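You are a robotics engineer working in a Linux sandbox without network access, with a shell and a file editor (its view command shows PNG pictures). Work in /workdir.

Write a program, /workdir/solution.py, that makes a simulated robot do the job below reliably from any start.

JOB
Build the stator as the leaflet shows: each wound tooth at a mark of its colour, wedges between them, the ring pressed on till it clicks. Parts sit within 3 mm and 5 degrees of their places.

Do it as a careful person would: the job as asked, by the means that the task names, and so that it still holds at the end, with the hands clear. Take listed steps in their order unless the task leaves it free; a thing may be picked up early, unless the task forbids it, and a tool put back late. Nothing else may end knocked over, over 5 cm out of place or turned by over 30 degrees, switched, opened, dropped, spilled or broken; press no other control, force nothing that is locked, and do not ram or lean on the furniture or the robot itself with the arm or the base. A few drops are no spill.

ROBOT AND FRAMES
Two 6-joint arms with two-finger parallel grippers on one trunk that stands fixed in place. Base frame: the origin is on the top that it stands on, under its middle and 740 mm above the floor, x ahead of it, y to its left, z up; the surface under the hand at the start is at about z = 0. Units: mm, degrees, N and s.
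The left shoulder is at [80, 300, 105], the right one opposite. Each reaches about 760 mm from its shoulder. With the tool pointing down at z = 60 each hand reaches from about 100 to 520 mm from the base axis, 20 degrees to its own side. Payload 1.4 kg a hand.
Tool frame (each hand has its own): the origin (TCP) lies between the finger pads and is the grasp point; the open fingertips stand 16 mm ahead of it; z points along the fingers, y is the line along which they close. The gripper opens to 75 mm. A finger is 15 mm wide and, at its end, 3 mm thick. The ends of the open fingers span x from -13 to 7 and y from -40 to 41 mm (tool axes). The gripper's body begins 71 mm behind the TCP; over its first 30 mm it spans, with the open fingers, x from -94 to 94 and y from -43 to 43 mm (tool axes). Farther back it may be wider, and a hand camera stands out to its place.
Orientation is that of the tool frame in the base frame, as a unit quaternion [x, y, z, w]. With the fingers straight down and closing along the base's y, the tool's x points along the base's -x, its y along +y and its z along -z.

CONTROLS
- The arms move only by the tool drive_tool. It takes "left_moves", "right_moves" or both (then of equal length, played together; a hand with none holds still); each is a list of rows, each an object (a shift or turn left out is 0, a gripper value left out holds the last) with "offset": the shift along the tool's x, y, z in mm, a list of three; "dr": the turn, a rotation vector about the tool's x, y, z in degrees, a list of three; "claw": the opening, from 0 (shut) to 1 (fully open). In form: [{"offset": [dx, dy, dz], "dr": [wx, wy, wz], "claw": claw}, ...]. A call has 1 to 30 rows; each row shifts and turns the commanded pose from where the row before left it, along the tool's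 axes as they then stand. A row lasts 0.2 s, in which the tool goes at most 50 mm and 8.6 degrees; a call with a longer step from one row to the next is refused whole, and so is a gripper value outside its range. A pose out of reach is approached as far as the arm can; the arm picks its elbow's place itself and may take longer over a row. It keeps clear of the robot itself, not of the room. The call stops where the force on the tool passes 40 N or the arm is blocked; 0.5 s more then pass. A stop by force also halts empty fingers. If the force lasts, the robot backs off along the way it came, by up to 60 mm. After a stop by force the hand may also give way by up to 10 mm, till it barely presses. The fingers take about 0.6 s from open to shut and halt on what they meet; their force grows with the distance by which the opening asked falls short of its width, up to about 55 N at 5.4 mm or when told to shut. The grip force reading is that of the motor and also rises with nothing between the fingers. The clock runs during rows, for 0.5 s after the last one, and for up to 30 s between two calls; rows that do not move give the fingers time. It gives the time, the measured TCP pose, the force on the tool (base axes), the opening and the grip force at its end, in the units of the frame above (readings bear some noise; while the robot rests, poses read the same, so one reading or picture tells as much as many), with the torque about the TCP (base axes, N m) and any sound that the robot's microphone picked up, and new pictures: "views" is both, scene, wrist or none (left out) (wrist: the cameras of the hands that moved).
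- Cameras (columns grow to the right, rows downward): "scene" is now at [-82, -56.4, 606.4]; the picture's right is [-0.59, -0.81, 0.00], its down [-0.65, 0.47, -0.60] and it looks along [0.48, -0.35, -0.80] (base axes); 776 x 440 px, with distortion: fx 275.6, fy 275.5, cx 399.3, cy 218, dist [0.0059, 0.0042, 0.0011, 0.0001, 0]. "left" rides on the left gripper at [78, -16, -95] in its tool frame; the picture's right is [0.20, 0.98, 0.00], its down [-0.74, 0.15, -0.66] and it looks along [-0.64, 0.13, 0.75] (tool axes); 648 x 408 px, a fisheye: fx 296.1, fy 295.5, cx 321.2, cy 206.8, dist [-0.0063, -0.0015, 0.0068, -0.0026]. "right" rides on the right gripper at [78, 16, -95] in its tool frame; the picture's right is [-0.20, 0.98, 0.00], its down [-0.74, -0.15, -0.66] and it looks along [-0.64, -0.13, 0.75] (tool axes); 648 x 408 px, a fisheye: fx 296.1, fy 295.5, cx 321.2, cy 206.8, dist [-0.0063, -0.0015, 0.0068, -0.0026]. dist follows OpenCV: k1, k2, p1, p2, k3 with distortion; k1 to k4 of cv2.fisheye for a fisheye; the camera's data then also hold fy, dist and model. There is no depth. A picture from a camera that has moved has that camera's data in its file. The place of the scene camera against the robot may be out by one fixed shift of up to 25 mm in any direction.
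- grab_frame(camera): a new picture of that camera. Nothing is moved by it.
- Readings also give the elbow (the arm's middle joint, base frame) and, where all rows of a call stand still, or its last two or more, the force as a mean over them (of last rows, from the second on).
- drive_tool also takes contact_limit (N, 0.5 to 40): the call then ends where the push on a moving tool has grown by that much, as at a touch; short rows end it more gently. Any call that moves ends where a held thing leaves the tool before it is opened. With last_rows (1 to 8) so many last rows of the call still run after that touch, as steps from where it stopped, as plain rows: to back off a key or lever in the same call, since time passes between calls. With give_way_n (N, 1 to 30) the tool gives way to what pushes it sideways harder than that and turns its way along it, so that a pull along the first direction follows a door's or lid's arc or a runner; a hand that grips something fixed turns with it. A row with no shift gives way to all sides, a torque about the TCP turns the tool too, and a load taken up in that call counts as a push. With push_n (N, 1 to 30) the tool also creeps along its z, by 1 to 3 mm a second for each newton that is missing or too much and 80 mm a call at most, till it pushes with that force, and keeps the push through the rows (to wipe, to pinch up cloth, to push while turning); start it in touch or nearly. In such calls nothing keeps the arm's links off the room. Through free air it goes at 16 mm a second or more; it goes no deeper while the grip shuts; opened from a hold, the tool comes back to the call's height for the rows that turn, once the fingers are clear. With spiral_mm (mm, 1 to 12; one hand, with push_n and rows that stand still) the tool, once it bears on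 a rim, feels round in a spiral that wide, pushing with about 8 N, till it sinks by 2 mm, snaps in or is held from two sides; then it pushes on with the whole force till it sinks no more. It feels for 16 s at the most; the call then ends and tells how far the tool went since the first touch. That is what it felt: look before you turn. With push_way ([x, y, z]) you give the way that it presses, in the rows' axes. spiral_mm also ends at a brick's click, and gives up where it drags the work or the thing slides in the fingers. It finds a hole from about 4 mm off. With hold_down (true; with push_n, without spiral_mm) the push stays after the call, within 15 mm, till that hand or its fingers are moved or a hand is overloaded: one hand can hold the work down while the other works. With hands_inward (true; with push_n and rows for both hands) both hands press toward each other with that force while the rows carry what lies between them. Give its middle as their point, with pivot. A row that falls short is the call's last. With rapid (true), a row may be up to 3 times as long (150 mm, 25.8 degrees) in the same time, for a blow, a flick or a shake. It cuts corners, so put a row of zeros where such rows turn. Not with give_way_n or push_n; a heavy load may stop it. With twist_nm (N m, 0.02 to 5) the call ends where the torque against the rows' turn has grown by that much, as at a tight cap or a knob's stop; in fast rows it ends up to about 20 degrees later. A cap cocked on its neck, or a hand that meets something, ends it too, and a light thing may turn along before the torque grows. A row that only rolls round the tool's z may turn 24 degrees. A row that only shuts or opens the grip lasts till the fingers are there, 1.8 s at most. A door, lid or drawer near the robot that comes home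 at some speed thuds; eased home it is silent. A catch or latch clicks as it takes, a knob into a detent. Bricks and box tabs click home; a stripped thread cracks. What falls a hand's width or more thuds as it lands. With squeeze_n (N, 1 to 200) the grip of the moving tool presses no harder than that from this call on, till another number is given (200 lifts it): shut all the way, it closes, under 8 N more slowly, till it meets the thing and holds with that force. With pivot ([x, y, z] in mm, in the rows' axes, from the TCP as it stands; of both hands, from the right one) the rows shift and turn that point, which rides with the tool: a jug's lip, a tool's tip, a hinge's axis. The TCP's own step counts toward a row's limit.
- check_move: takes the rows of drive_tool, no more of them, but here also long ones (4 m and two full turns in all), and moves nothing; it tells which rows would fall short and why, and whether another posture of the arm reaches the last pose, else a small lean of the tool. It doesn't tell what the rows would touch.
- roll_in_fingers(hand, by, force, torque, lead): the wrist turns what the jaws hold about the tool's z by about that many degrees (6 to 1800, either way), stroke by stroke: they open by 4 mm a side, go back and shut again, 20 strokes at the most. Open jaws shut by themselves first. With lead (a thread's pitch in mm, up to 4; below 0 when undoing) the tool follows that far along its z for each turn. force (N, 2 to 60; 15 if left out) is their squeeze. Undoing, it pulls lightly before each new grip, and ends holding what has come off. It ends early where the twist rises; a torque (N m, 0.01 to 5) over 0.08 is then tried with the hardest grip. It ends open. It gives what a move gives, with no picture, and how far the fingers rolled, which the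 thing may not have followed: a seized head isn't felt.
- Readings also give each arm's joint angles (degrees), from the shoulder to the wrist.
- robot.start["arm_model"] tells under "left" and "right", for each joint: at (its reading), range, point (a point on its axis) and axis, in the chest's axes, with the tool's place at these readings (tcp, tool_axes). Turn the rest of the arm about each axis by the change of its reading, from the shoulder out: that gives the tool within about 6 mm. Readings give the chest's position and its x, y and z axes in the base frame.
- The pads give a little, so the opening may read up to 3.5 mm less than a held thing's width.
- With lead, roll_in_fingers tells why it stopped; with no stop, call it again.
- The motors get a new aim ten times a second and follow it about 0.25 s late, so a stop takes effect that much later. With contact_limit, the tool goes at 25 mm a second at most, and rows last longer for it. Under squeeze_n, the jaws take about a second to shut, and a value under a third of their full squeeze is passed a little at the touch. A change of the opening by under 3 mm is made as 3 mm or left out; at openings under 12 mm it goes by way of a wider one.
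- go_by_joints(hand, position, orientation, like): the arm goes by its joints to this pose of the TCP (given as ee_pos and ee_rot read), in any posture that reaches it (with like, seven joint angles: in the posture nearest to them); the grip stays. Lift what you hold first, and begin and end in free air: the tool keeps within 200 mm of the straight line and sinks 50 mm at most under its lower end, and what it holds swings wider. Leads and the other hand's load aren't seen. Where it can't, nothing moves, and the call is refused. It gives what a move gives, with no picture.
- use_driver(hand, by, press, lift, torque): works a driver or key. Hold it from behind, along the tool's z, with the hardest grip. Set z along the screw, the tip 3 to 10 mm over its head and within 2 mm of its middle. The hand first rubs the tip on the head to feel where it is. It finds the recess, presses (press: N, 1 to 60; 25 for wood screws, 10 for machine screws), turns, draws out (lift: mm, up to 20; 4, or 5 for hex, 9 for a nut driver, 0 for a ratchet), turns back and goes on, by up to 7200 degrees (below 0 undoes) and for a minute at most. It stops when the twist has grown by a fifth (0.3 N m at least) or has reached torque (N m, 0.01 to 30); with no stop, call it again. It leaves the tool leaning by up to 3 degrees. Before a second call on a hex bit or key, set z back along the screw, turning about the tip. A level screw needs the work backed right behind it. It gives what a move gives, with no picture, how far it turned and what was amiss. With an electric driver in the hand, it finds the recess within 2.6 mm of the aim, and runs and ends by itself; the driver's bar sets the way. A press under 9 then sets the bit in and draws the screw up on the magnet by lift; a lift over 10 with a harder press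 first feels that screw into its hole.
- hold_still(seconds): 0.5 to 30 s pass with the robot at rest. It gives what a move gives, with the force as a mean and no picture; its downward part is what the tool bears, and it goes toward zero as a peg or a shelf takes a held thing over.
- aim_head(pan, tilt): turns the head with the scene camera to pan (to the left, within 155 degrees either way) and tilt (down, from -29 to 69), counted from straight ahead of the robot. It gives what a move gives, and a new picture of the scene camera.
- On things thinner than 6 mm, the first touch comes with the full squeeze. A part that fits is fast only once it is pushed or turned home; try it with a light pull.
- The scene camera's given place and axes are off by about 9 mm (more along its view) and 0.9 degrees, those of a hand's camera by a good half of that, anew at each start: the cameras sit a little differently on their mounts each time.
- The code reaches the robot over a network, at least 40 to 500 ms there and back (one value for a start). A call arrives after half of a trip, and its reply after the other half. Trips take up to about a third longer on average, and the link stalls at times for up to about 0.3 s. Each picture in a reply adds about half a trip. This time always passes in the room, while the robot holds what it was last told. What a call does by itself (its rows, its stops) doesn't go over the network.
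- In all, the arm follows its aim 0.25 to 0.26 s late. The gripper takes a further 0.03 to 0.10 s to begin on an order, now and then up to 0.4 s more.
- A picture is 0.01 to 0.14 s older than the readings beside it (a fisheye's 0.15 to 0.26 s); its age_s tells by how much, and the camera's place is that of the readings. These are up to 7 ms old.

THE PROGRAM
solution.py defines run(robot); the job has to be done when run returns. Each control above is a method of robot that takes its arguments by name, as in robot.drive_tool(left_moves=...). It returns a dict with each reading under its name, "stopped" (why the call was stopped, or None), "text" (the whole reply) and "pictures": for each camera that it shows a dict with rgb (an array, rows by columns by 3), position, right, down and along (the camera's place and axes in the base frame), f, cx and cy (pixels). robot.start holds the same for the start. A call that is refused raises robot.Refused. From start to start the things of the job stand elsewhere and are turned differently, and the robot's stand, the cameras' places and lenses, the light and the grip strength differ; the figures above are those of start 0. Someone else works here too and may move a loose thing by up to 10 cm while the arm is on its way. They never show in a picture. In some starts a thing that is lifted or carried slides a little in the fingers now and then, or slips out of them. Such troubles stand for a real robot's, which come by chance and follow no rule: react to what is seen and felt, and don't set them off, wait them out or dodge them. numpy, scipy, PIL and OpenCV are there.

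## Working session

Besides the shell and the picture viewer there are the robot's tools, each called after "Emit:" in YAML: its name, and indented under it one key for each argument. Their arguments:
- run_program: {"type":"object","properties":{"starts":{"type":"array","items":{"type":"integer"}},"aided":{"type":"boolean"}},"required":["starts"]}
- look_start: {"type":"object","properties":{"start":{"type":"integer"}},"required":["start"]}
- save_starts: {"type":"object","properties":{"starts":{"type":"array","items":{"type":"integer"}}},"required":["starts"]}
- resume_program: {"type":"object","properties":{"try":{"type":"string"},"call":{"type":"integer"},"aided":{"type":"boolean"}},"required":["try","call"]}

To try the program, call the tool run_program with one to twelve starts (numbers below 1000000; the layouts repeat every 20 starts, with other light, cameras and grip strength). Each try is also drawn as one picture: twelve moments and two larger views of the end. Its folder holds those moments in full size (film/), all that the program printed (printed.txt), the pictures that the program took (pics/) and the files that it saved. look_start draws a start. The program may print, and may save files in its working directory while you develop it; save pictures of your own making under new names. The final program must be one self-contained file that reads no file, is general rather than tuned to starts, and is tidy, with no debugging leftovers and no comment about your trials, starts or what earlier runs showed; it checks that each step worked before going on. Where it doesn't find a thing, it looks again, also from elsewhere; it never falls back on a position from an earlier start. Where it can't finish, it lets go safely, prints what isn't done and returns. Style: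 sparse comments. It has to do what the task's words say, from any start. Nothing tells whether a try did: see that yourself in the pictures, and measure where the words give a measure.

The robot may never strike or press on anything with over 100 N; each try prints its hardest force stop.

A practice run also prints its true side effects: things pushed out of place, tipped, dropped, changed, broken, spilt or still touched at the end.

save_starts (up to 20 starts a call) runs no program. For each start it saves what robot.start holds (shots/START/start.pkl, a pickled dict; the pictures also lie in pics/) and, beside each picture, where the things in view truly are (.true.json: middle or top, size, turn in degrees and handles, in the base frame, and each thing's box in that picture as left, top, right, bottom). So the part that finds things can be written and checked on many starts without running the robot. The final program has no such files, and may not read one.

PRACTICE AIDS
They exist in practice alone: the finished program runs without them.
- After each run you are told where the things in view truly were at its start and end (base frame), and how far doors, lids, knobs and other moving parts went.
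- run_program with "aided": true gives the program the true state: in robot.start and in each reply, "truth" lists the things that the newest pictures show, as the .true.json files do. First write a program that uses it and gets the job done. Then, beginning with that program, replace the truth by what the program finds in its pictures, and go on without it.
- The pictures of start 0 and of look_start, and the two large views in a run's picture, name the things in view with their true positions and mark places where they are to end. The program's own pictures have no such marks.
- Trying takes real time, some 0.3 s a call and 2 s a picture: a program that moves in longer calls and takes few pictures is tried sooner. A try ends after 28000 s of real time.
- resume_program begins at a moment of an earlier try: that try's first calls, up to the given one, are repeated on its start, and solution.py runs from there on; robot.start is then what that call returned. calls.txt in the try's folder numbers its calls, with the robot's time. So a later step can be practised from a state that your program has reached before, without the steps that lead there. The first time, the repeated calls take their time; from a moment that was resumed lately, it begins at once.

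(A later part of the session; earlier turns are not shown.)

```bash
cd /workdir; cat src/e_find.py src/f_plan.py
```

```text
# ---------------------------------------------------------------- finding things

CELL = 3.0
GROUND = np.dstack(np.meshgrid(np.arange(-150, 850, CELL), np.arange(-850, 850, CELL), indexing='ij'))


def fan(point, spans):
    """Rays through a square grid round a point in the camera's frame."""
    right = unit(np.cross([0, 1, 0], point))
    return unit(point + spans[None, :, None] * right + spans[:, None, None] * np.cross(unit(point), right))


def likeliest(view, shape, fit, rivals, others, bias):
    """The given fit, unless one from a rival pose explains the picture better by more than the bias."""
    to_camera, key = inv(view.camera), shape.keys[0]
    rays = fan(apply(to_camera @ fit.pose, shape.middle), np.linspace(-1.7, 1.7, 110) * shape.radius)
    uv, rays = view.project(rays), rays.reshape(-1, 3)
    behind, material = cast(rays, view.bodies(others))
    evidence = ((sample(view.maps[key], uv) - 0.4) * view.inside(uv, 0)).ravel() * (material != key)

    def cover(M):
        depth, label = cast(rays, [(shape, to_camera @ M)])
        return max(1, evidence[(label == key) & (depth < behind)].sum())

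    fits = [Fit([(view, shape)], M, (3, 3, 4, 3, 3, 3), others, (6, 3, 2)) for M in sorted(rivals, key=cover)[-6:]]
    return max([fit, *fits], key=lambda each: cover(each.pose) * (0.3 + each.score) * (bias if each is fit else 1))


def match(view, shape, guesses, radius, others=()):
    """Slides each guess over the table to where the shape explains the picture best. Best first."""
    to_camera = inv(view.camera)
    centre = apply(to_camera @ guesses[0], shape.middle)
    distance = np.linalg.norm(centre)
    step = max(shape.radius / 26, 0.7 * distance / view.lens['f'])
    n, slack = int(1.1 * shape.radius / step) + 2, int(radius / step)
    rays = fan(centre, np.arange(-n - slack, n + slack + 1) * step)
    uv = view.project(rays)
    seen = view.inside(uv, 0) & (cast(rays.reshape(-1, 3), view.bodies(others))[0] > distance).reshape(uv.shape[:2])
    maps = {material: sample(image, uv) for material, image in view.maps.items()}
    maps[STEEL] = 0.4 - sum(maps[material] for material in (*COLOURS, COPPER))
    evidence = {m: np.float32(seen * (maps[m] - 0.6 * maps[MAT] - 0.2)) for m in set(shape.materials)}
    window = rays[slack:slack + 2 * n + 1, slack:slack + 2 * n + 1].reshape(-1, 3)
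    results = []
    for guess in guesses:
        labels = cast(window, [(shape, to_camera @ guess)])[1].reshape(2 * n + 1, -1)
        score = sum(cv2.matchTemplate(evidence[m], np.float32(labels == m), cv2.TM_CCORR) for m in evidence)
        i, j = np.unravel_index(score.argmax(), score.shape)
        ray, middle = view.camera[:3, :3] @ rays[i + n, j + n], apply(guess, shape.middle)
        spot = view.camera[:3, 3] + ray * (middle[2] - view.camera[2, 3]) / ray[2]
        results.append((score[i, j], score[i, j] / (labels != NONE).sum(), shift(*spot - middle) @ guess))
    return [result[1:] for result in sorted(results, key=lambda result: -result[0])]


def cap_evidence(view, kind, M, others):
    """The area, in square millimetres, that speaks for a tooth's pose against the same with its ends exchanged."""
    to_camera, key = inv(view.camera), kind.shape.keys[0]
    rays = fan(apply(to_camera @ M, kind.shape.middle), np.arange(-55.0, 56))
    uv = view.project(rays)
    colour = (sample(view.maps[key] - view.maps[COPPER], uv) * view.inside(uv, 0)).ravel()
    labels = [cast(rays.reshape(-1, 3), [(kind.shape, to_camera @ M @ twin)] + view.bodies(others))[1] for twin in kind.twins]
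    return colour[labels[0] == key].sum() - colour[labels[1] == key].sum()


def peaks(image, least, gap):
    image = image.copy()
    while image.max() > least:
        spot = GROUND[np.unravel_index(image.argmax(), image.shape)]
        yield spot
        image[disc(spot, gap)] = 0


def disc(spot, radius):
    return np.linalg.norm(GROUND - spot[:2], axis=2) < radius


def blur(image, size):
    return cv2.GaussianBlur(image, (0, 0), size / CELL)


def find_housing(view, others=()):
    """By the pattern of its coloured marks."""
    layers = []
    for radius, z in ((82, RIM), (94, 8.8)):
        maps = [cv2.dilate(view.overhead(GROUND, z, view.maps[colour]), np.ones((3, 3))) for colour in COLOURS]
        layers.append((radius, [np.pad(2 * blur(m, 3) - blur(m, 14) * 2, 40) for m in maps]))
    best = -np.inf, None
    for yaw in range(0, 120, 3):
        score = np.zeros(GROUND.shape[:2], np.float32)
        for (radius, maps), k in itertools.product(layers, range(9)):
            i, j = np.round(40 + arc(radius / CELL, [yaw + 40 * k], [0])[0, :2]).astype(int)
            score += maps[k % 3][i:i + score.shape[0], j:j + score.shape[1]]
        if score.max() > best[0]:
            best = score.max(), shift(*GROUND[np.unravel_index(score.argmax(), score.shape)]) @ turn('z', yaw)
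    return Fit([(view, HOUSING)], best[1], (20, 20, 20, 3, 3, 5), others, (10, 6, 4, 3, 2))


def find_mat(view):
    """The part of the ground that the mat covers, as a mask."""
    seen = cv2.morphologyEx(np.uint8(view.overhead(GROUND, 0, view.maps[MAT]) > 0.5), cv2.MORPH_OPEN, np.ones((7, 7)))
    _, labels, sizes, _ = cv2.connectedComponentsWithStats(seen)
    large = seen * (sizes[:, cv2.CC_STAT_AREA] > 2500)[labels]
    if not large.any():
        raise Trouble('the mat is not in sight')
    hull = cv2.fillConvexPoly(np.zeros(seen.shape, np.uint8), cv2.convexHull(cv2.findNonZero(large)), 1)
    return (cv2.erode(hull, np.ones((15, 15))) > 0) & (GROUND[..., 0] > 0)


def find_leaflet(view, mat):
    """By the lower edge of the largest white patch."""
    value = view.rgb.max(2)
    paper = view.maps[STEEL] * (value > 1.25 * np.median(value[view.maps[MAT] > 0.5]))
    seen = np.uint8(blur(view.overhead(GROUND, 0, paper), 6) * mat * (GROUND[..., 0] > 150) > 0.5)
    _, labels, sizes, _ = cv2.connectedComponentsWithStats(seen)
    if not seen.any():
        return None
    patch = GROUND[labels == 1 + sizes[1:, cv2.CC_STAT_AREA].argmax()]
    corners = cv2.approxPolyDP(cv2.convexHull(np.float32(patch)), 10, True)[:, 0]
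    edges = [shift(*(a + b) / 2) @ turn('z', bearing(b - a) - 90)
             for a, b in zip(corners, np.roll(corners, 1, 0)) if np.linalg.norm(b - a) > 200]
    return min(edges, key=lambda M: np.linalg.norm(M[:2, 3]), default=None)


def resting(kind, M):
    """How far a part that rests on the table may be off its guessed pose, in its own axes."""
    up = np.abs(M[2, :3]) > 0.8
    return np.r_[np.where(up, 4, 10), np.where(up, 0.05 if kind is RINGS else 12, 2)]


def on_rack(spot, others, margin):
    return any(shape is RACK and (np.abs(apply(inv(M), (*spot[:2], 0))[:2]) < RACK.corners.max(0)[:2] + margin).all()
               for shape, M in others)


def locate(view, kind, spot, radius, others):
    """The likeliest pose of a loose part near a spot, and how well it explains the picture."""
    sharp = view.lens['model'] == 'fisheye'
    best, ends = (-1, None), kind.twins if kind.capped and sharp else [np.eye(4)]
    rests = [(0, rest) for rest in kind.rests]
    if on_rack(spot, others, 25):
        rests += [(RACK_TOP, rest) for rest in kind.rests if rest[2, 2] < 0.9]
    for level, rest in rests:
        poses = [shift(*spot[:2], level) @ turn('z', yaw) @ rest @ end for yaw in range(0, kind.span, 15) for end in ends]
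        guesses = match(view, kind.shape, poses, radius, others)
        if guesses[0][0] < max(best[0] - 0.1, 0.08) and kind is not RINGS:
            continue
        opposite = [g for g in guesses if g[1][:3, 0] @ guesses[0][1][:3, 0] < 0]
        for _, guess in guesses[:1] + opposite[:1]:
            spread, reaches = resting(kind, guess) * (1 if sharp else 0.5), (8, 5, 3, 2) if sharp else (3, 2)
            fit = Fit([(view, kind.shape)], guess, spread, others, reaches)
            ground = level * on_rack(apply(fit.pose, kind.shape.middle), others, 10)
            afloat = np.clip(abs(apply(fit.pose, kind.shape.corners)[:, 2].min() - ground) - 12, 0, 20) / 40
            inverted = 0.15 * (guess[2, 2] < -0.9)  # a bare foot looks much like a lying tooth's side
            plain = 0.8 * (1 - fit.score) * (kind is WEDGES)  # any pale patch has a wedge's colour
            worth = match(view, kind.shape, [fit.pose], 0, others)[0][0] * (0.6 + 0.5 * fit.score - afloat - inverted - plain)
            if worth > best[0]:
                best = worth, shift(*fit.pose[:2, 3]) if kind is RINGS else fit.pose
        if best[0] > (0.45 if sharp else 0.33) and rest is kind.rests[0] and kind is not WEDGES:
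            break
    return best


def likely_spots(view, kind, region):
    if kind is not RINGS:
        seen = view.overhead(GROUND, kind.sight, view.maps[kind.shape.keys[0]])
        if kind is WEDGES:  # the leaflet and the arms are pale too, but larger
            _, labels, sizes, _ = cv2.connectedComponentsWithStats(np.uint8(blur(seen, 4) > 0.15))
            seen = seen * (sizes[labels, cv2.CC_STAT_AREA] < 1000)
        return peaks(blur(seen, 10) * region, 0.08, 45)
    distance = np.hypot(*np.meshgrid(*[np.arange(-36, 37) * CELL] * 2))

    def share(material, inner, outer):
        kernel = np.float32((distance > inner) & (distance < outer))
        return cv2.filter2D(view.overhead(GROUND, 10, view.maps[material]), -1, kernel / kernel.sum())

    return peaks(share(DARK, 75, 88) * share(MAT, 40, 66) * region, 0.6, 100)


def find_loose(view, kinds, region, others):
    """The loose parts in a region of the ground."""
    found = [(*locate(view, kind, spot, 30, others), kind)
             for kind in kinds for spot in itertools.islice(likely_spots(view, kind, region), 12 if kind is WEDGES else 6)]
    parts = []
    for worth, M, kind in sorted(found, key=lambda each: -each[0]):
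        if M is not None and (kind is RINGS or worth > (0.28 if np.linalg.norm((M - view.camera)[:3, 3]) < 330 else 0.17)):
            part = Part(kind, M)
            if not any(part.overlaps(other) for other in parts):
                parts.append(part)
    return parts


def rack_shape(pockets, yaw=0):
    wedges = [(apply(pocket @ turn('z', yaw), WEDGE.corners), CREAM) for pocket in pockets]
    return Shape([(RACK.corners, WOOD)] + wedges, (WOOD, CREAM))


def find_rack(view, pockets, region, others):
    kind = Kind('rack', rack_shape(pockets), [], [np.eye(4)])
    wood = blur(view.overhead(GROUND, 25, view.maps[WOOD]) * region, 30) * (blur(np.float32(region), 40) > 0.7)
    spots = itertools.islice(peaks(wood, 0.15, 120), 3)
    worth, M = max([locate(view, kind, spot, 40, others) for spot in spots] + [(0, None)], key=lambda each: each[0])
    return M if worth > 0.2 else None


# ---------------------------------------------------------------- planning

PAD = shift(3, 0, -10)  # from the middle of the pads to the TCP
POLE = np.array([-10.0, 0])
POSTS = np.array([POLE, BASE['left'][:2], BASE['right'][:2]])
FEET = [(Shape([(arc(radius, range(0, 360, 30), (0, height)), NONE)]), shift(*spot))
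        for spot, radius, height in zip([POLE, *POSTS], (62, 42, 44, 44), (50, 110, 60, 60))]
RELAY = 16  # the cost of putting a part down on the way


class Seat:
    """A place in the housing's frame."""

    def __init__(self, kind, pose):
        self.kind, self.pose, self.filled = kind, pose, False
        self.fitter = None  # the arm that filled it


class Pick:
    """One way to take a part; hold is the part's pose in the tool frame once the fingers have squared it."""

    def __init__(self, kind, cost, arm, tool, hold, opening, width, final):
        self.cost, self.arm, self.tool, self.hold = cost, arm, tool, hold
        self.opening, self.width, self.final = opening, width, final
        self.middle, self.way_out = apply(hold, kind.shape.middle), []

    def like(self, other, within=12):
        return (other is not None and self.arm is other.arm and twist(self.tool, other.tool) < within
                and np.linalg.norm(self.middle - other.middle) < 2 * within)


def room(points, obstacles, most=15):
    return min([most] + [shape.distance(apply(inv(M), points), most) for shape, M in obstacles])


def arm_clear(arm, q, obstacles):
    balls = bulk(arm.hand, q + arm.offsets)[:9]
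    lowest = balls[:, 2].min()
    return lowest > 50 and room(balls, [each for each in obstacles if lowest < CLEAR + 35 or each[0] is LEAFLET], 50) > 45


def crowding(arm, M):
    """How far the gripper reaches into the space round the arm's base or the camera's pole."""
    points = apply(M, hand_points(50))[:, :2]
    return max(0, 62 - np.linalg.norm(points - arm.base[:2], axis=1).min(), 25 - np.linalg.norm(points - POLE, axis=1).min())


def strain(q):
    return max(0, abs(q[5]) - 104) / 2 + max(0, abs(q[5]) - 112) * 2 + max(0, 50 - q[2]) / 5


def end_on(part, tool):
    """By how many degrees the hand's camera looks too nearly along the part to measure it well."""
    return max(0, 32 - np.degrees(np.arccos(min(1, abs(part.pose[:3, 2] @ tool[:3, :3] @ (0.63, 0, -0.77))))))


def picks(arms, part, obstacles, plain=False):
    """Ways to take a part, cheapest first."""
    upright, lies = part.kind.upright(part.pose), abs(part.pose[2, 2]) < 0.9
    swings = {0: 0, 10: 2, 20: 4, 30: 6, 42: 8} if upright else {50: 0, 56: 3, 62: 8, 90: 0}
    swings, skews = ({min(swings): 0}, (0, 5, -5)) if plain else (swings, (0, 5, -5, 10, -10, 15, -15))
    near = [(shape, M) for shape, M in obstacles + FEET if apart(M, part.pose) < shape.radius + part.kind.shape.radius + 170]
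    found, floor, pose = [], part.heights[0], part.pose
    if part.flat:  # both fingertips have to reach the ground
        pose, skews = pose @ turn('z', np.degrees(np.arctan(-pose[2, 0] / pose[2, 1]))), (0,)
    grips = [grip for grip in part.kind.grips if grip[-1] or not (plain and upright)]
    for twin, (frame, width, cost, final), flip, swing in itertools.product(
            part.kind.twins, grips, (0, 180), sorted({*swings, *(-swing for swing in swings)})):
        pads = pose @ twin @ frame @ turn('z', flip) @ turn('y', swing) @ DOWN
        if pads[2, 2] > (-0.7 if lies else -0.5):
            continue
        points = hand_points(width + 15)
        pads = shift(z=max(0, floor + 1.5 - apply(pads @ PAD, points[:50])[:, 2].min())) @ pads
        for arm in arms:
            for skew in skews:
                tool = pads @ turn('x', skew) @ PAD
                q = arm.solve(tool)
                if q is None or crowding(arm, tool) > 30 or apply(tool, PALM)[:, 2].min() < floor + 8:
                    continue
                gap = min(room(apply(tool @ shift(z=-back), points), near) for back in (0, 20, 40))
                if gap > -5 and arm_clear(arm, q, obstacles):
                    total = (cost + swings[abs(swing)] + abs(skew) / 3 + skew ** 2 / 25 + strain(q)
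                             + max(0, 5 - gap) ** 2 / 3 + crowding(arm, tool) + end_on(part, pads) * 12 / width)
                    found.append(Pick(part.kind, total, arm, tool, inv(pads @ PAD) @ pose, width + 15 + abs(skew) / 3,
                                      width, final and abs(swing) < part.kind.swing))
                    if gap > 5 and np.linalg.norm(tool[:2, 3] - arm.base[:2]) > 160 and not crowding(arm, tool @ shift(z=-30)):
                        break
    return sorted(found, key=lambda pick: pick.cost)


def way_out(pick, part, away, obstacles):
    """Joint readings that lift a gripped part clear, aslant along away if there is room."""
    arm, load = pick.arm, apply(pick.hold, part.kind.shape.corners)
    points, low = np.vstack([load, hand_points(pick.width)]), apply(inv(pick.tool), arm.lowest(pick.tool, load))
    for slope, side in itertools.product((1.2, 0.6), (0, 35, -35)) if away.any() else ():
        step = apply(turn('z', side), slope * away) + (0, 0, 1)
        poses = [shift(*step * height + (0, 0, 10)) @ pick.tool for height in (0, 12, 24, 36, 48, 60)]
        path = [arm.joints(M, apply(M, low)) for M in poses]
        if min(room(apply(arm.pose_at(q), points), obstacles) for q in path[1:]) > 7:
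            return path + arm.climb(arm.pose_at(path[-1]), load)
    return arm.climb(pick.tool, load)


def placing(arm, kind, hold, place):
    """The cheapest way to bring a held part into a place in the housing: its cost and the hold to go by."""
    best = np.inf, hold
    for twin in kind.equals:
        goal = shift(z=kind.mouth - apply(place, kind.nose)[2]) @ place
        tool = goal @ inv(hold @ twin)
        leant = arm.leaning(tool, 14, apply(goal, kind.nose)) if tool[2, 2] < -0.5 else None
        if leant is not None:
            lean = tilt(leant @ inv(tool))
            cost = lean / 2 + max(0, lean - 4) ** 2 / 1.5 + strain(arm.solve(leant)) + crowding(arm, leant)
            if cost < best[0]:
                best = cost, hold @ twin
    return best


def fingering(arm, frames):
    """Ways to press the shut fingertips on the origin of one of the frames, as cost and pose, cheapest first."""
    found = []
    for frame in frames:
        M = arm.leaning(shift(z=20) @ frame @ DOWN @ shift(*-TIP), 40, frame[:3, 3] + (0, 0, 20))
        q = None if M is None else arm.solve(shift(z=-20) @ M)
        if q is not None and arm.allows(q + arm.bend(q, 20)):
            found.append((tilt(M @ DOWN) ** 2 / 80 + strain(q) + np.abs(arm.bend(q, 5)[3:]).sum(), arm.pose_at(q)))
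    return sorted(found, key=lambda each: each[0])


def stances(arms, ring, obstacles):
    """Ways for both hands to press on opposite points of the ring with the arms well apart, best first."""
    found, fingers = [], finger_points(0)
    for angle in range(30, 151, 15):
        ways = []
        for arm, side in zip(arms, (angle, angle + 180)):
            frames = [shift(*ring[:3, 3]) @ turn('z', side) @ shift(81.5, 0, 15) @ turn('y', lean) @ turn('z', yaw)
                      for lean in (0, 10, 20) for yaw in (60, 90, 120, -60, -90, -120)]
            ways.append([(cost + (8 - room(apply(M, fingers), obstacles, 8)) ** 2 / 3, M, bulk(arm.hand, arm.solve(M)))
                         for cost, M in fingering(arm, frames)])
        pairs = [(a[0] + b[0] + max(0, 160 - distance_matrix(a[2], b[2]).min()) ** 2 / 60, a[1], b[1])
                 for a, b in itertools.product(*ways)]
        found += sorted(pairs, key=lambda each: each[0])[:1]
    return [poses for _, *poses in sorted(found, key=lambda each: each[0])]
```

```bash
cd /workdir; cat src/a_geom.py src/b_shapes.py src/c_vision.py
```

```text
"""Builds the stator: nine wound teeth, nine wedges between them, and the ring on top.

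Units are mm, degrees and N. Poses are 4x4 matrices.
"""
import contextlib
import heapq
import itertools

import cv2
import numpy as np
from scipy.optimize import linear_sum_assignment
from scipy.spatial import ConvexHull, distance_matrix
from scipy.spatial.transform import Rotation


class Trouble(Exception):
    """A step did not work."""


# ---------------------------------------------------------------- poses

def shift(x=0.0, y=0.0, z=0.0):
    M = np.eye(4)
    M[:3, 3] = x, y, z
    return M


def turn(axis, angle):
    i, j = {'x': (1, 2), 'y': (2, 0), 'z': (0, 1)}[axis]
    M = np.eye(4)
    M[i, i] = M[j, j] = np.cos(np.radians(angle))
    M[j, i] = np.sin(np.radians(angle))
    M[i, j] = -M[j, i]
    return M


def inv(M):
    N = np.eye(4)
    N[:3, :3] = M[:3, :3].T
    N[:3, 3] = -M[:3, 3] @ M[:3, :3]
    return N


def to_vector(M):
    return np.r_[M[:3, 3], Rotation.from_matrix(M[:3, :3]).as_rotvec(degrees=True)]


def from_vector(v):
    M = shift(*v[:3])
    M[:3, :3] = Rotation.from_rotvec(v[3:], degrees=True).as_matrix()
    return M


def apply(M, points):
    return np.asarray(points) @ M[:3, :3].T + M[:3, 3]


def unit(v):
    return v / (np.linalg.norm(v, axis=-1, keepdims=True) + 1e-12)


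def bearing(v):
    return np.degrees(np.arctan2(v[1], v[0]))


def tilt(M):
    return np.degrees(np.arccos(np.clip(M[2, 2], -1, 1)))


def apart(A, B):
    return np.linalg.norm(A[:2, 3] - B[:2, 3])


def twist(A, B):
    return np.degrees(np.arccos(np.clip((np.sum(A[:3, :3] * B[:3, :3]) - 1) / 2, -1, 1)))


# ---------------------------------------------------------------- kinematics
# Joints: yaw, shoulder, elbow, pitch, side, roll.

DOWN = turn('y', 180)
BASE = {'left': np.array([60.0, 300, 105]), 'right': np.array([60.0, -300, 105])}
LOWEST = np.array([-145, -85, 32, -85, -85, -116.0])
HIGHEST = np.array([145, 115, 170, 86.8, 85, 116.0])
WRIST_TO_TOOL = shift(-44.05, 0, -166.3) @ DOWN


def links(hand, q):
    """The poses of forearm, wrist and tool."""
    forearm = shift(*BASE[hand]) @ turn('z', q[0]) @ shift(20) @ turn('y', q[1]) @ shift(z=264) @ turn('y', q[2] - 90)
    wrist = forearm @ shift(245, 0, 60) @ turn('y', q[3] - 90) @ shift(z=-74)
    return forearm, wrist, wrist @ turn('x', q[4]) @ turn('z', q[5]) @ WRIST_TO_TOOL


def forward(hand, q):
    return links(hand, q)[-1]


def bulk(hand, q):
    """The middles of balls, 50 mm in radius, that cover the arm from the elbow on."""
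    middles = ([(0, 0, 0), (50, 0, 50), (115, 0, 60), (180, 0, 60), (245, 0, 60)], [(0, 0, 0), (45, 0, 0), (90, 0, 0)],
               [(-44, 0, -130), (-60, 0, -86), (0, 0, -86), (70, 0, -100)])
    return np.vstack([apply(M, points) for M, points in zip(links(hand, q), middles)])


def inverse(hand, M):
    W = M @ inv(WRIST_TO_TOOL)
    c = W[:3, 3] - BASE[hand]
    yaw = bearing(c)
    N = turn('z', -yaw) @ W
    pitch = np.arctan2(N[0, 2], N[2, 2])
    r, z = np.hypot(c[0], c[1]) + 74 * np.sin(pitch) - 20, c[2] + 74 * np.cos(pitch)
    upper, fore = 264, np.hypot(245, 60)
    span = np.clip(np.hypot(r, z), 20, upper + fore - 0.01)
    shoulder = 90 - bearing((r, z)) - np.degrees(np.arccos((upper ** 2 + span ** 2 - fore ** 2) / (2 * upper * span)))
    elbow = 180 + bearing((245, 60)) - np.degrees(np.arccos((upper ** 2 + fore ** 2 - span ** 2) / (2 * upper * fore)))
    return np.array([yaw, shoulder, elbow, np.degrees(pitch) + 180 - shoulder - elbow,
                     -np.degrees(np.arcsin(np.clip(N[1, 2], -1, 1))), bearing((N[1, 1], N[1, 0]))])


# ---------------------------------------------------------------- shapes

NONE, RED, YELLOW, BLUE, CREAM, WOOD, COPPER, STEEL, MAT, DARK, HAND = range(11)
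COLOURS = (RED, YELLOW, BLUE)


class Shape:
    """Convex solids, each of one material. The outlines of the key materials are sought in pictures."""

    def __init__(self, solids, keys=()):
        self.keys, self.first, planes, points, tangents = keys, [], [], [], []
        for corners, _ in solids:
            hull = ConvexHull(corners)
            self.first.append(len(planes))
            planes += list(np.unique(hull.equations.round(4), axis=0))
            for i, neighbours in enumerate(hull.neighbors):
                for k, j in enumerate(neighbours):
                    if j > i and hull.equations[i, :3] @ hull.equations[j, :3] < 0.9995:
                        a, b = corners[np.delete(hull.simplices[i], k)]
                        n = int(np.linalg.norm(b - a) / 2 + 0.6)
                        points += [a + (b - a) * (t + 0.5) / n for t in range(n)]
                        tangents += [unit(b - a)] * n
        self.planes, self.points, self.tangents = np.float32(planes), np.array(points), np.array(tangents)
        self.materials = np.array([material for _, material in solids])
        self.corners = np.vstack([corners for corners, _ in solids])
        self.middle = (self.corners.min(0) + self.corners.max(0)) / 2
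        self.radius = np.linalg.norm(self.corners - self.middle, axis=1).max()

    def distance(self, points, most):
        """Roughly how far the nearest of the points lies outside."""
        points = points[np.linalg.norm(points - self.middle, axis=1) < self.radius + most]
        if not len(points):
            return most
        return np.maximum.reduceat(points @ self.planes[:, :3].T + self.planes[:, 3], self.first, 1).min()


def cast(rays, bodies):
    """Depth and material of what each ray from the origin meets first."""
    depth, material = np.full(len(rays), np.inf), np.full(len(rays), NONE)
    for shape, M in bodies:
        c = apply(M, shape.middle)
        i = np.flatnonzero(c @ c - np.maximum(rays @ c, 0) ** 2 < shape.radius ** 2)
        if not len(i):
            continue
        slope = np.float32(rays[i] @ M[:3, :3]) @ shape.planes[:, :3].T
        slope[slope == 0] = 1e-9
        t = -(shape.planes[:, :3] @ np.float32(inv(M)[:3, 3]) + shape.planes[:, 3]) / slope
        enter = np.maximum.reduceat(np.where(slope < 0, t, 0), shape.first, 1)
        enter[enter >= np.minimum.reduceat(np.where(slope > 0, t, np.inf), shape.first, 1)] = np.inf
        nearer = enter.min(1) < depth[i]
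        depth[i[nearer]], material[i[nearer]] = enter.min(1)[nearer], shape.materials[enter.argmin(1)[nearer]]
    return depth, material


def box(*spans):
    return np.array(list(itertools.product(*spans)), float)


def taper(xs, halves, zs):
    return np.vstack([box([x], (-w, w), zs) for x, w in zip(xs, halves)])


def rounded(x, half, zs, ry, rz):
    arc = np.linspace(0, np.pi / 2, 4)
    return np.array([[x, side * (half + ry * (np.cos(t) - 1)), z + up * rz * (np.sin(t) - 1)]
                     for side in (-1, 1) for z, up in zip(zs, (-1, 1)) for t in arc])


def arc(radius, angles, zs):
    return np.array([[radius * np.cos(a), radius * np.sin(a), z] for a in np.radians(angles) for z in zs])


def tooth_shape(colour):
    """Origin in the middle of the foot, the dovetail toward +x. Only its top bears a coloured cap."""
    def flange(xs, half):
        return np.vstack([rounded(x, half, (0, 68), 3.8, 3.8) for x in xs])
    winding = np.vstack([rounded(-12.6, 12.7, (0.6, 67.4), 5.7, 9), rounded(7.5, 17.6, (0.6, 67.4), 10.6, 9)])
    steel = (13.4, 54.6)
    return Shape([(flange((-14.5, -12.6), 13.35), colour), (flange((7.5, 9.5), 18.2), colour),
                  (box((-12.6, 7.5), (-7, 7), (60, 68)), colour), (winding, COPPER),
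                  (taper((-18.3, -14.5), (13.9, 8.1), steel), STEEL), (box((9.5, 10.9), (-6.8, 6.8), steel), STEEL),
                  (taper((10.9, 19.5), (3.8, 7), steel), STEEL)], (colour,))


def housing_shape():
    """Origin on the table, a red slot toward +x."""
    solids = [(arc(102.4, range(0, 360, 5), (0, 8.8)), STEEL)]
    for k in range(9):
        wall = np.vstack([arc(85.4, range(-20, 21, 5), (8.8, RIM)), box([69.4], (-25.3, 25.3), (8.8, RIM))])
        for corners, material in ((wall, STEEL), (box((79, 85), (-7, 7), (RIM - 0.1, RIM + 0.1)), COLOURS[k % 3]),
                                  (box((88.1, 100.3), (-9, 9), (8.7, 8.9)), COLOURS[k % 3])):
            solids.append((apply(turn('z', 40 * k), corners), material))
    return Shape(solids, COLOURS)


def fingers_shape(opening, material=HAND):
    """The roots stay of the material HAND, whose edges are never sought."""
    levels = [((-8.5, 3.6), (-0.07, 2.8), 16), ((-31.8, 3.5), (0.7, 7.7), -10.8),
              ((-63.1, 3.7), (3.07, 21.7), -45), ((-63.1, 3.7), (3.07, 21.7), -55)]
    solids = []
    for side in (-1, 1):
        cuts = [box(xs, [side * (opening / 2 + y) for y in ys], [z]) for xs, ys, z in levels]
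        solids += [(np.vstack(pair), each) for *pair, each in zip(cuts, cuts[1:], (material, material, HAND))]
    return Shape(solids, (material,))


RIM, RACK_TOP = 62.4, 27.7
HOUSING = housing_shape()
# Origin in the middle of the foot, the thick edge toward +x.
WEDGE = Shape([(np.vstack([taper((-12.3, 12.3), (2.2, 5.1), (4.1, 73.9)), taper((-10.4, 10.5), (1.5, 3.9), (0, 78))]), CREAM)],
              (CREAM,))
# Origin in the middle of the lower edge; it leans back toward +x.
LEAFLET = Shape([(apply(turn('y', 30), box((-5, 10), (-235, 235), (0, 300))), NONE)])
RACK = Shape([(box((-78, 78), (-58, 58), (0, RACK_TOP)), WOOD)], (WOOD,))
POCKETS = [shift(52 * i, 40 * j, 6) for i in (-1, 0, 1) for j in (-1, 0, 1)]
RING = Shape([(np.vstack([arc(r, (a, a + 9), zs) for r in radii]), DARK)
              for radii, zs in (((73.3, 89.4), (7.5, 15)), ((86, 89.4), (0, 7.5))) for a in range(0, 360, 9)], (DARK,))


class Kind:
    """A sort of part.

    grips: frame (y along the closing line, z toward the part's top), width, cost, whether it can seat the part
    rests: the ways it can rest on the table; twins: the turns that leave its outline the same
    capped: whether its top differs from its foot
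    nose: the point that enters its seat first; mouth: the height at which it does
    swing: how far the fingers may lean along their pads and still seat it
    droop: how much lower than reckoned it may hang; crisp: the least score of a sound fit in the fingers
    """

    def __init__(self, name, shape, grips, rests, twins=(), span=360, sight=0, nose=(0, 0, 0), mouth=RIM, swing=35,
                 droop=4, crisp=0.55, capped=False):
        self.name, self.shape, self.grips, self.rests, self.twins = name, shape, grips, rests, [np.eye(4), *twins]
        self.span, self.sight, self.nose, self.mouth, self.swing = span, sight, np.array(nose, float), mouth, swing
        self.droop, self.crisp, self.crown = droop, crisp, np.array([3, 0, shape.corners[:, 2].max()])
        self.capped, self.equals = capped, self.twins[:1] if capped else self.twins

    def upright(self, M, cosine=0.9):
        return max((M @ twin)[2, 2] for twin in self.equals) > cosine

    def standable(self, hold):
        """Whether a hand that holds it so can stand it on its foot."""
        return self.upright(DOWN @ hold, 0.4)


class Part:
    def __init__(self, kind, pose, pocket=None):
        self.kind, self.pose, self.pocket = kind, pose, pocket
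        self.trust = 0  # the evidence that its cap is at the end where its pose has it

    @property
    def middle(self):
        return apply(self.pose, self.kind.shape.middle)

    @property
    def heights(self):
        """Those of what it rests on and of its top."""
        z = apply(self.pose, self.kind.shape.corners)[:, 2]
        return max(0, z.min()), z.max()

    @property
    def flat(self):
        return self.kind is WEDGES and abs(self.pose[2, 1]) > 0.9

    def overlaps(self, other):
        """Whether two findings are likely of one part."""
        return np.linalg.norm(self.middle - other.middle) < (40 if self.kind is other.kind else 26)


def lying(shape, angle):
    M = turn('y', 90) @ turn('z', -angle) @ shift(*-shape.middle)
    return shift(z=-apply(M, shape.corners)[:, 2].min()) @ M


def tooth_kind(name, colour):
    shape = tooth_shape(colour)
    grips = [(shift(0.6, 0, 41) @ turn('z', 90), 38, 0, True), (shift(2, 0, 44), 35, 6, False)]
    grips += [(turn('z', 90 + angle) @ shift(0, 1.8, 41), 42, 10, False) for angle in (-42, 42)]
    rests = [np.eye(4)] + [lying(shape, angle) for angle in (99, 180, 42, 0)]
    return Kind(name, shape, grips, rests, [shift(z=68) @ turn('x', 180)], sight=50, nose=(15, 0, 13.4), capped=True)


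TEETH = [tooth_kind('red tooth', RED), tooth_kind('yellow tooth', YELLOW), tooth_kind('blue tooth', BLUE)]
WEDGES = Kind('wedge', WEDGE, [(shift(0, 0, 60) @ turn('z', 90), 24.6, 0, True), (shift(0, 0, 60), 8, 3, True)],
              [lying(WEDGE, 97), np.eye(4), lying(WEDGE, 0)], [shift(z=78) @ turn('x', 180)],
              sight=6, mouth=76, swing=70, droop=8, crisp=0.93)
RINGS = Kind('ring', RING, [(shift(81.3, 0, 12) @ turn('z', 90), 16, 0, True)], [np.eye(4)],
             [turn('z', angle) for angle in range(40, 360, 40)], span=1, swing=15, droop=28, crisp=0.4)


# ---------------------------------------------------------------- pictures

def camera_pose(picture):
    M = shift(*picture['position'])
    u, _, v = np.linalg.svd(np.array([picture[axis] for axis in ('right', 'down', 'along')]).T)
    M[:3, :3] = u @ v
    return M


def ramp(x, width):
    return np.float32(np.clip(0.5 + x / width, 0, 1))


def sample(image, uv):
    uv = np.float32(uv)
    return cv2.remap(image, uv[..., 0].copy(), uv[..., 1].copy(), cv2.INTER_LINEAR)


class View:
    """A picture, its camera's pose, and for each material a map of where it shows."""

    def __init__(self, picture, camera, blockers=()):
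        self.lens, self.camera, self.blockers = picture, camera, list(blockers)
        self.rgb = np.float32(picture['rgb'])
        smooth = cv2.GaussianBlur(self.rgb, (0, 0), 0.7)
        log, value = np.log(smooth + 6), smooth.max(2)
        a, b = log[..., 0] - log[..., 1], log[..., 2] - log[..., 1]
        green = (a < -0.08) & (a > -0.45) & (b < -0.03) & (b > -0.45) & (value > 40)
        bright = 240
        if green.sum() > 500:  # the mat tells the colour cast and the exposure
            a, b = a - np.median(a[green]) - 0.18, b - np.median(b[green]) - 0.16
            bright = min(bright, 1.42 * np.median(value[green]))
        lit, glare = ramp(value - 22, 14), ramp(value - bright, 20) * ramp(0.07 - b, 0.08)
        woody = ramp(a - np.interp(value, (150, 200), (0.18, 0.125)), 0.08)
        self.maps = {
            RED: ramp(a - 0.45, 0.25) * ramp(b + 0.08 + 0.3 * a, 0.2) * lit,
            YELLOW: ramp(-b - 0.62, 0.3) * ramp(0.05 - a - 0.3 * b, 0.2) * lit,
            BLUE: ramp(b - a - 0.4, 0.3) * ramp(b - 0.12, 0.15) * lit,
            COPPER: ramp(a - 0.3, 0.2) * ramp(-b - 0.08 - 0.3 * a, 0.2) * ramp(a + 0.3 * b - 0.05, 0.2),
            CREAM: (np.maximum(ramp(-b - 0.15, 0.1), glare) * ramp(b + 0.62, 0.2) * ramp(a + 0.07, 0.08) * (1 - woody)
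                    * ramp(value - 55, 30)),
            WOOD: woody * ramp(0.6 - a, 0.2) * ramp(-b - 0.2, 0.1),
            MAT: ramp(-a - 0.09, 0.1) * ramp(-b - 0.06, 0.1) * lit,
            STEEL: ramp(0.14 - np.hypot(a, b), 0.12)}
        self.maps[DARK] = self.maps[STEEL] * ramp(125 - value, 50)

    def project(self, points):
        """Pixels of points in the camera's frame."""
        k, (x, y, z) = self.lens['dist'], np.moveaxis(points, -1, 0)
        if self.lens['model'] == 'fisheye':
            r = np.hypot(x, y) + 1e-9
            t = np.arctan2(r, z)
            scale = t * np.polyval([*k[::-1], 1], t * t) / r
            u, v = x * scale, y * scale
        else:
            x, y = x / np.maximum(z, 1e-6), y / np.maximum(z, 1e-6)
            r2 = x * x + y * y
            scale = np.polyval([k[4], k[1], k[0], 1], r2)
            u = x * scale + 2 * k[2] * x * y + k[3] * (r2 + 2 * x * x)
            v = y * scale + 2 * k[3] * x * y + k[2] * (r2 + 2 * y * y)
        return np.stack([self.lens['f'] * u + self.lens['cx'], self.lens['fy'] * v + self.lens['cy']], -1)

    def pixels(self, points):
        return self.project(apply(inv(self.camera), points))

    def inside(self, uv, margin=4):
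        height, width = self.rgb.shape[:2]
        u, v = uv[..., 0], uv[..., 1]
        ok = (u > margin) & (u < width - 1 - margin) & (v > margin) & (v < height - 1 - margin)
        if self.lens['model'] == 'fisheye':
            ok &= np.hypot(u - self.lens['cx'], v - self.lens['cy']) < 315 - margin
        return ok

    def overhead(self, points, z, image):
        """An image as it looks from above, at the ground points, if all it shows lay at height z."""
        uv = self.pixels(np.dstack([points, np.full(points.shape[:2], z)]))
        return sample(image, np.where(self.inside(uv, 0)[..., None], uv, -9))

    def bodies(self, others):
        return [(shape, inv(self.camera) @ M) for shape, M in others] + self.blockers

    def outline(self, shape, M, others):
        """The shape's visible edge points that border a key material, with the materials on both sides."""
        M = inv(self.camera) @ M
        points, bodies = apply(M, shape.points), [(shape, M)] + self.bodies(others)
        distance, rays = np.linalg.norm(points, axis=1), unit(points)
        across = np.cross(rays, shape.tangents @ M[:3, :3].T)
        i = np.flatnonzero(self.inside(self.project(points)) & (np.linalg.norm(across, axis=1) > 0.25))
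        across = unit(across)

        def beside(px):
            pairs = np.vstack([rays[i] + across[i] * side * px / self.lens['f'] for side in (-1, 1)])
            return (x.reshape(2, -1) for x in cast(unit(pairs), bodies))

        depth, near = beside(0.15)
        key = np.isin(near, shape.keys) & (np.abs(depth - distance[i]) < 1)
        ok = (near[0] != near[1]) & key.any(0) & (depth.min(0) > distance[i] - 1) & (near != HAND).all(0)
        i, near, key = i[ok], near[:, ok], key[:, ok]
        _, far = beside(2)
        ok = ((far == near) | (~key & (far != near[::-1]) & (far != HAND))).all(0)
        i, near, first = i[ok], near[:, ok], key[0, ok]
        outward = across[i] * np.where(first, 1, -1)[:, None] @ M[:3, :3]
        return i, outward, np.where(first, near[0], near[1]), np.where(first, near[1], near[0])

    def edges(self, shape, M, others, reach):
        """For each outline point: the edge found within reach pixels, its normal and a weight."""
        i, outward, inner, outer = self.outline(shape, M, others)
        if not len(i):
            return np.zeros((0, 3)), np.zeros((0, 2)), np.zeros((0, 2)), np.zeros(0)
        points = shape.points[i]
        uv = self.pixels(apply(M, points))
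        along = unit(self.pixels(apply(M, points + 0.1 * shape.tangents[i])) - uv)
        normal = along[:, ::-1] * [1, -1]
        normal *= np.sign(((self.pixels(apply(M, points + 0.1 * outward)) - uv) * normal).sum(1))[:, None]
        steps = np.arange(-2 * reach - 7, 2 * reach + 8) / 2
        lines = uv[:, None] + steps[:, None] * normal[:, None]

        def profile(image, k):
            return sum(sample(image, lines[k] + side * along[k, None]) for side in (-1, 0, 1)) / 3

        def fall(materials):
            values = np.zeros(lines.shape[:2], np.float32)
            for material in set(materials) & set(self.maps):
                values[materials == material] = profile(self.maps[material], materials == material)
            return cv2.filter2D(values, -1, np.float32([[1, 1, 1, 0.5, 0, -0.5, -1, -1, -1]]) / 3.5)

        step, rows = fall(inner), np.arange(len(i))
        merit = step * (1 - 0.5 * fall(np.where(outer == NONE, MAT, outer))) * np.exp(-0.35 * (steps / reach) ** 2)
        j = merit[:, 7:-7].argmax(1) + 7
        weight = np.clip(2.5 * step[rows, j] - 0.4, 0, 1) * self.inside(lines[rows, j], 2)
        colours = profile(self.rgb, rows)[rows[:, None], j[:, None] + np.arange(-6, 7)]
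        level = (colours * (colours[:, 1:4].mean(1) - colours[:, -4:-1].mean(1))[:, None]).sum(2)
        slope = level[:, :-2] - level[:, 2:]
        k = slope[:, 1:-1].argmax(1) + 1
        a, b, c = slope[rows, k - 1], slope[rows, k], slope[rows, k + 1]
        found = steps[j] + (k - 5 + np.clip(0.5 * (a - c) / np.minimum(a - 2 * b + c, -1e-6), -0.5, 0.5)) / 2
        return points, uv + found[:, None] * normal, normal, weight


class Fit:
    """The pose that lays a shape's outline on the edges in one or more views.

    sights: pairs of view and shape; spread: how far the guess may be off, in the shape's axes.
    """

    def __init__(self, sights, guess, spread, others=(), reaches=(8, 5, 3, 2)):
        prior = np.diag(1 / np.square(spread, dtype=float))
        self.pose, self.score, self.count, self.information = guess, 0, 0, prior
        for reach in reaches:
            found = [(view, *view.edges(shape, self.pose, others, reach)) for view, shape in sights]
            weight = np.concatenate([edge[-1] for edge in found])
            if len(weight) < 8:
                return
            points = np.vstack([edge[1] for edge in found])
            for k in range(1, 5):
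                error = self.errors(found, self.pose)
                pull = np.stack([self.errors(found, self.pose @ shift(*d / 100)) - error for d in np.eye(3)], 1) * 100
                J, scale = np.c_[pull, np.radians(np.cross(points, pull))], max(0.5, 0.6 * reach / k)
                w = weight / (1 + (error / scale) ** 2) / max(1, scale) ** 2
                self.information = J.T @ (J * w[:, None]) + prior
                step = np.linalg.solve(self.information, J.T @ (w * error) + prior @ to_vector(inv(guess) @ self.pose))
                self.pose = self.pose @ from_vector(-step)
        self.count = (weight * (np.abs(self.errors(found, self.pose)) < 1)).sum()
        self.score = self.count / len(weight)

    @staticmethod
    def errors(found, M):
        return np.concatenate([((view.pixels(apply(M, points)) - uv) * normal).sum(1)
                               for view, points, uv, normal, _ in found])
```

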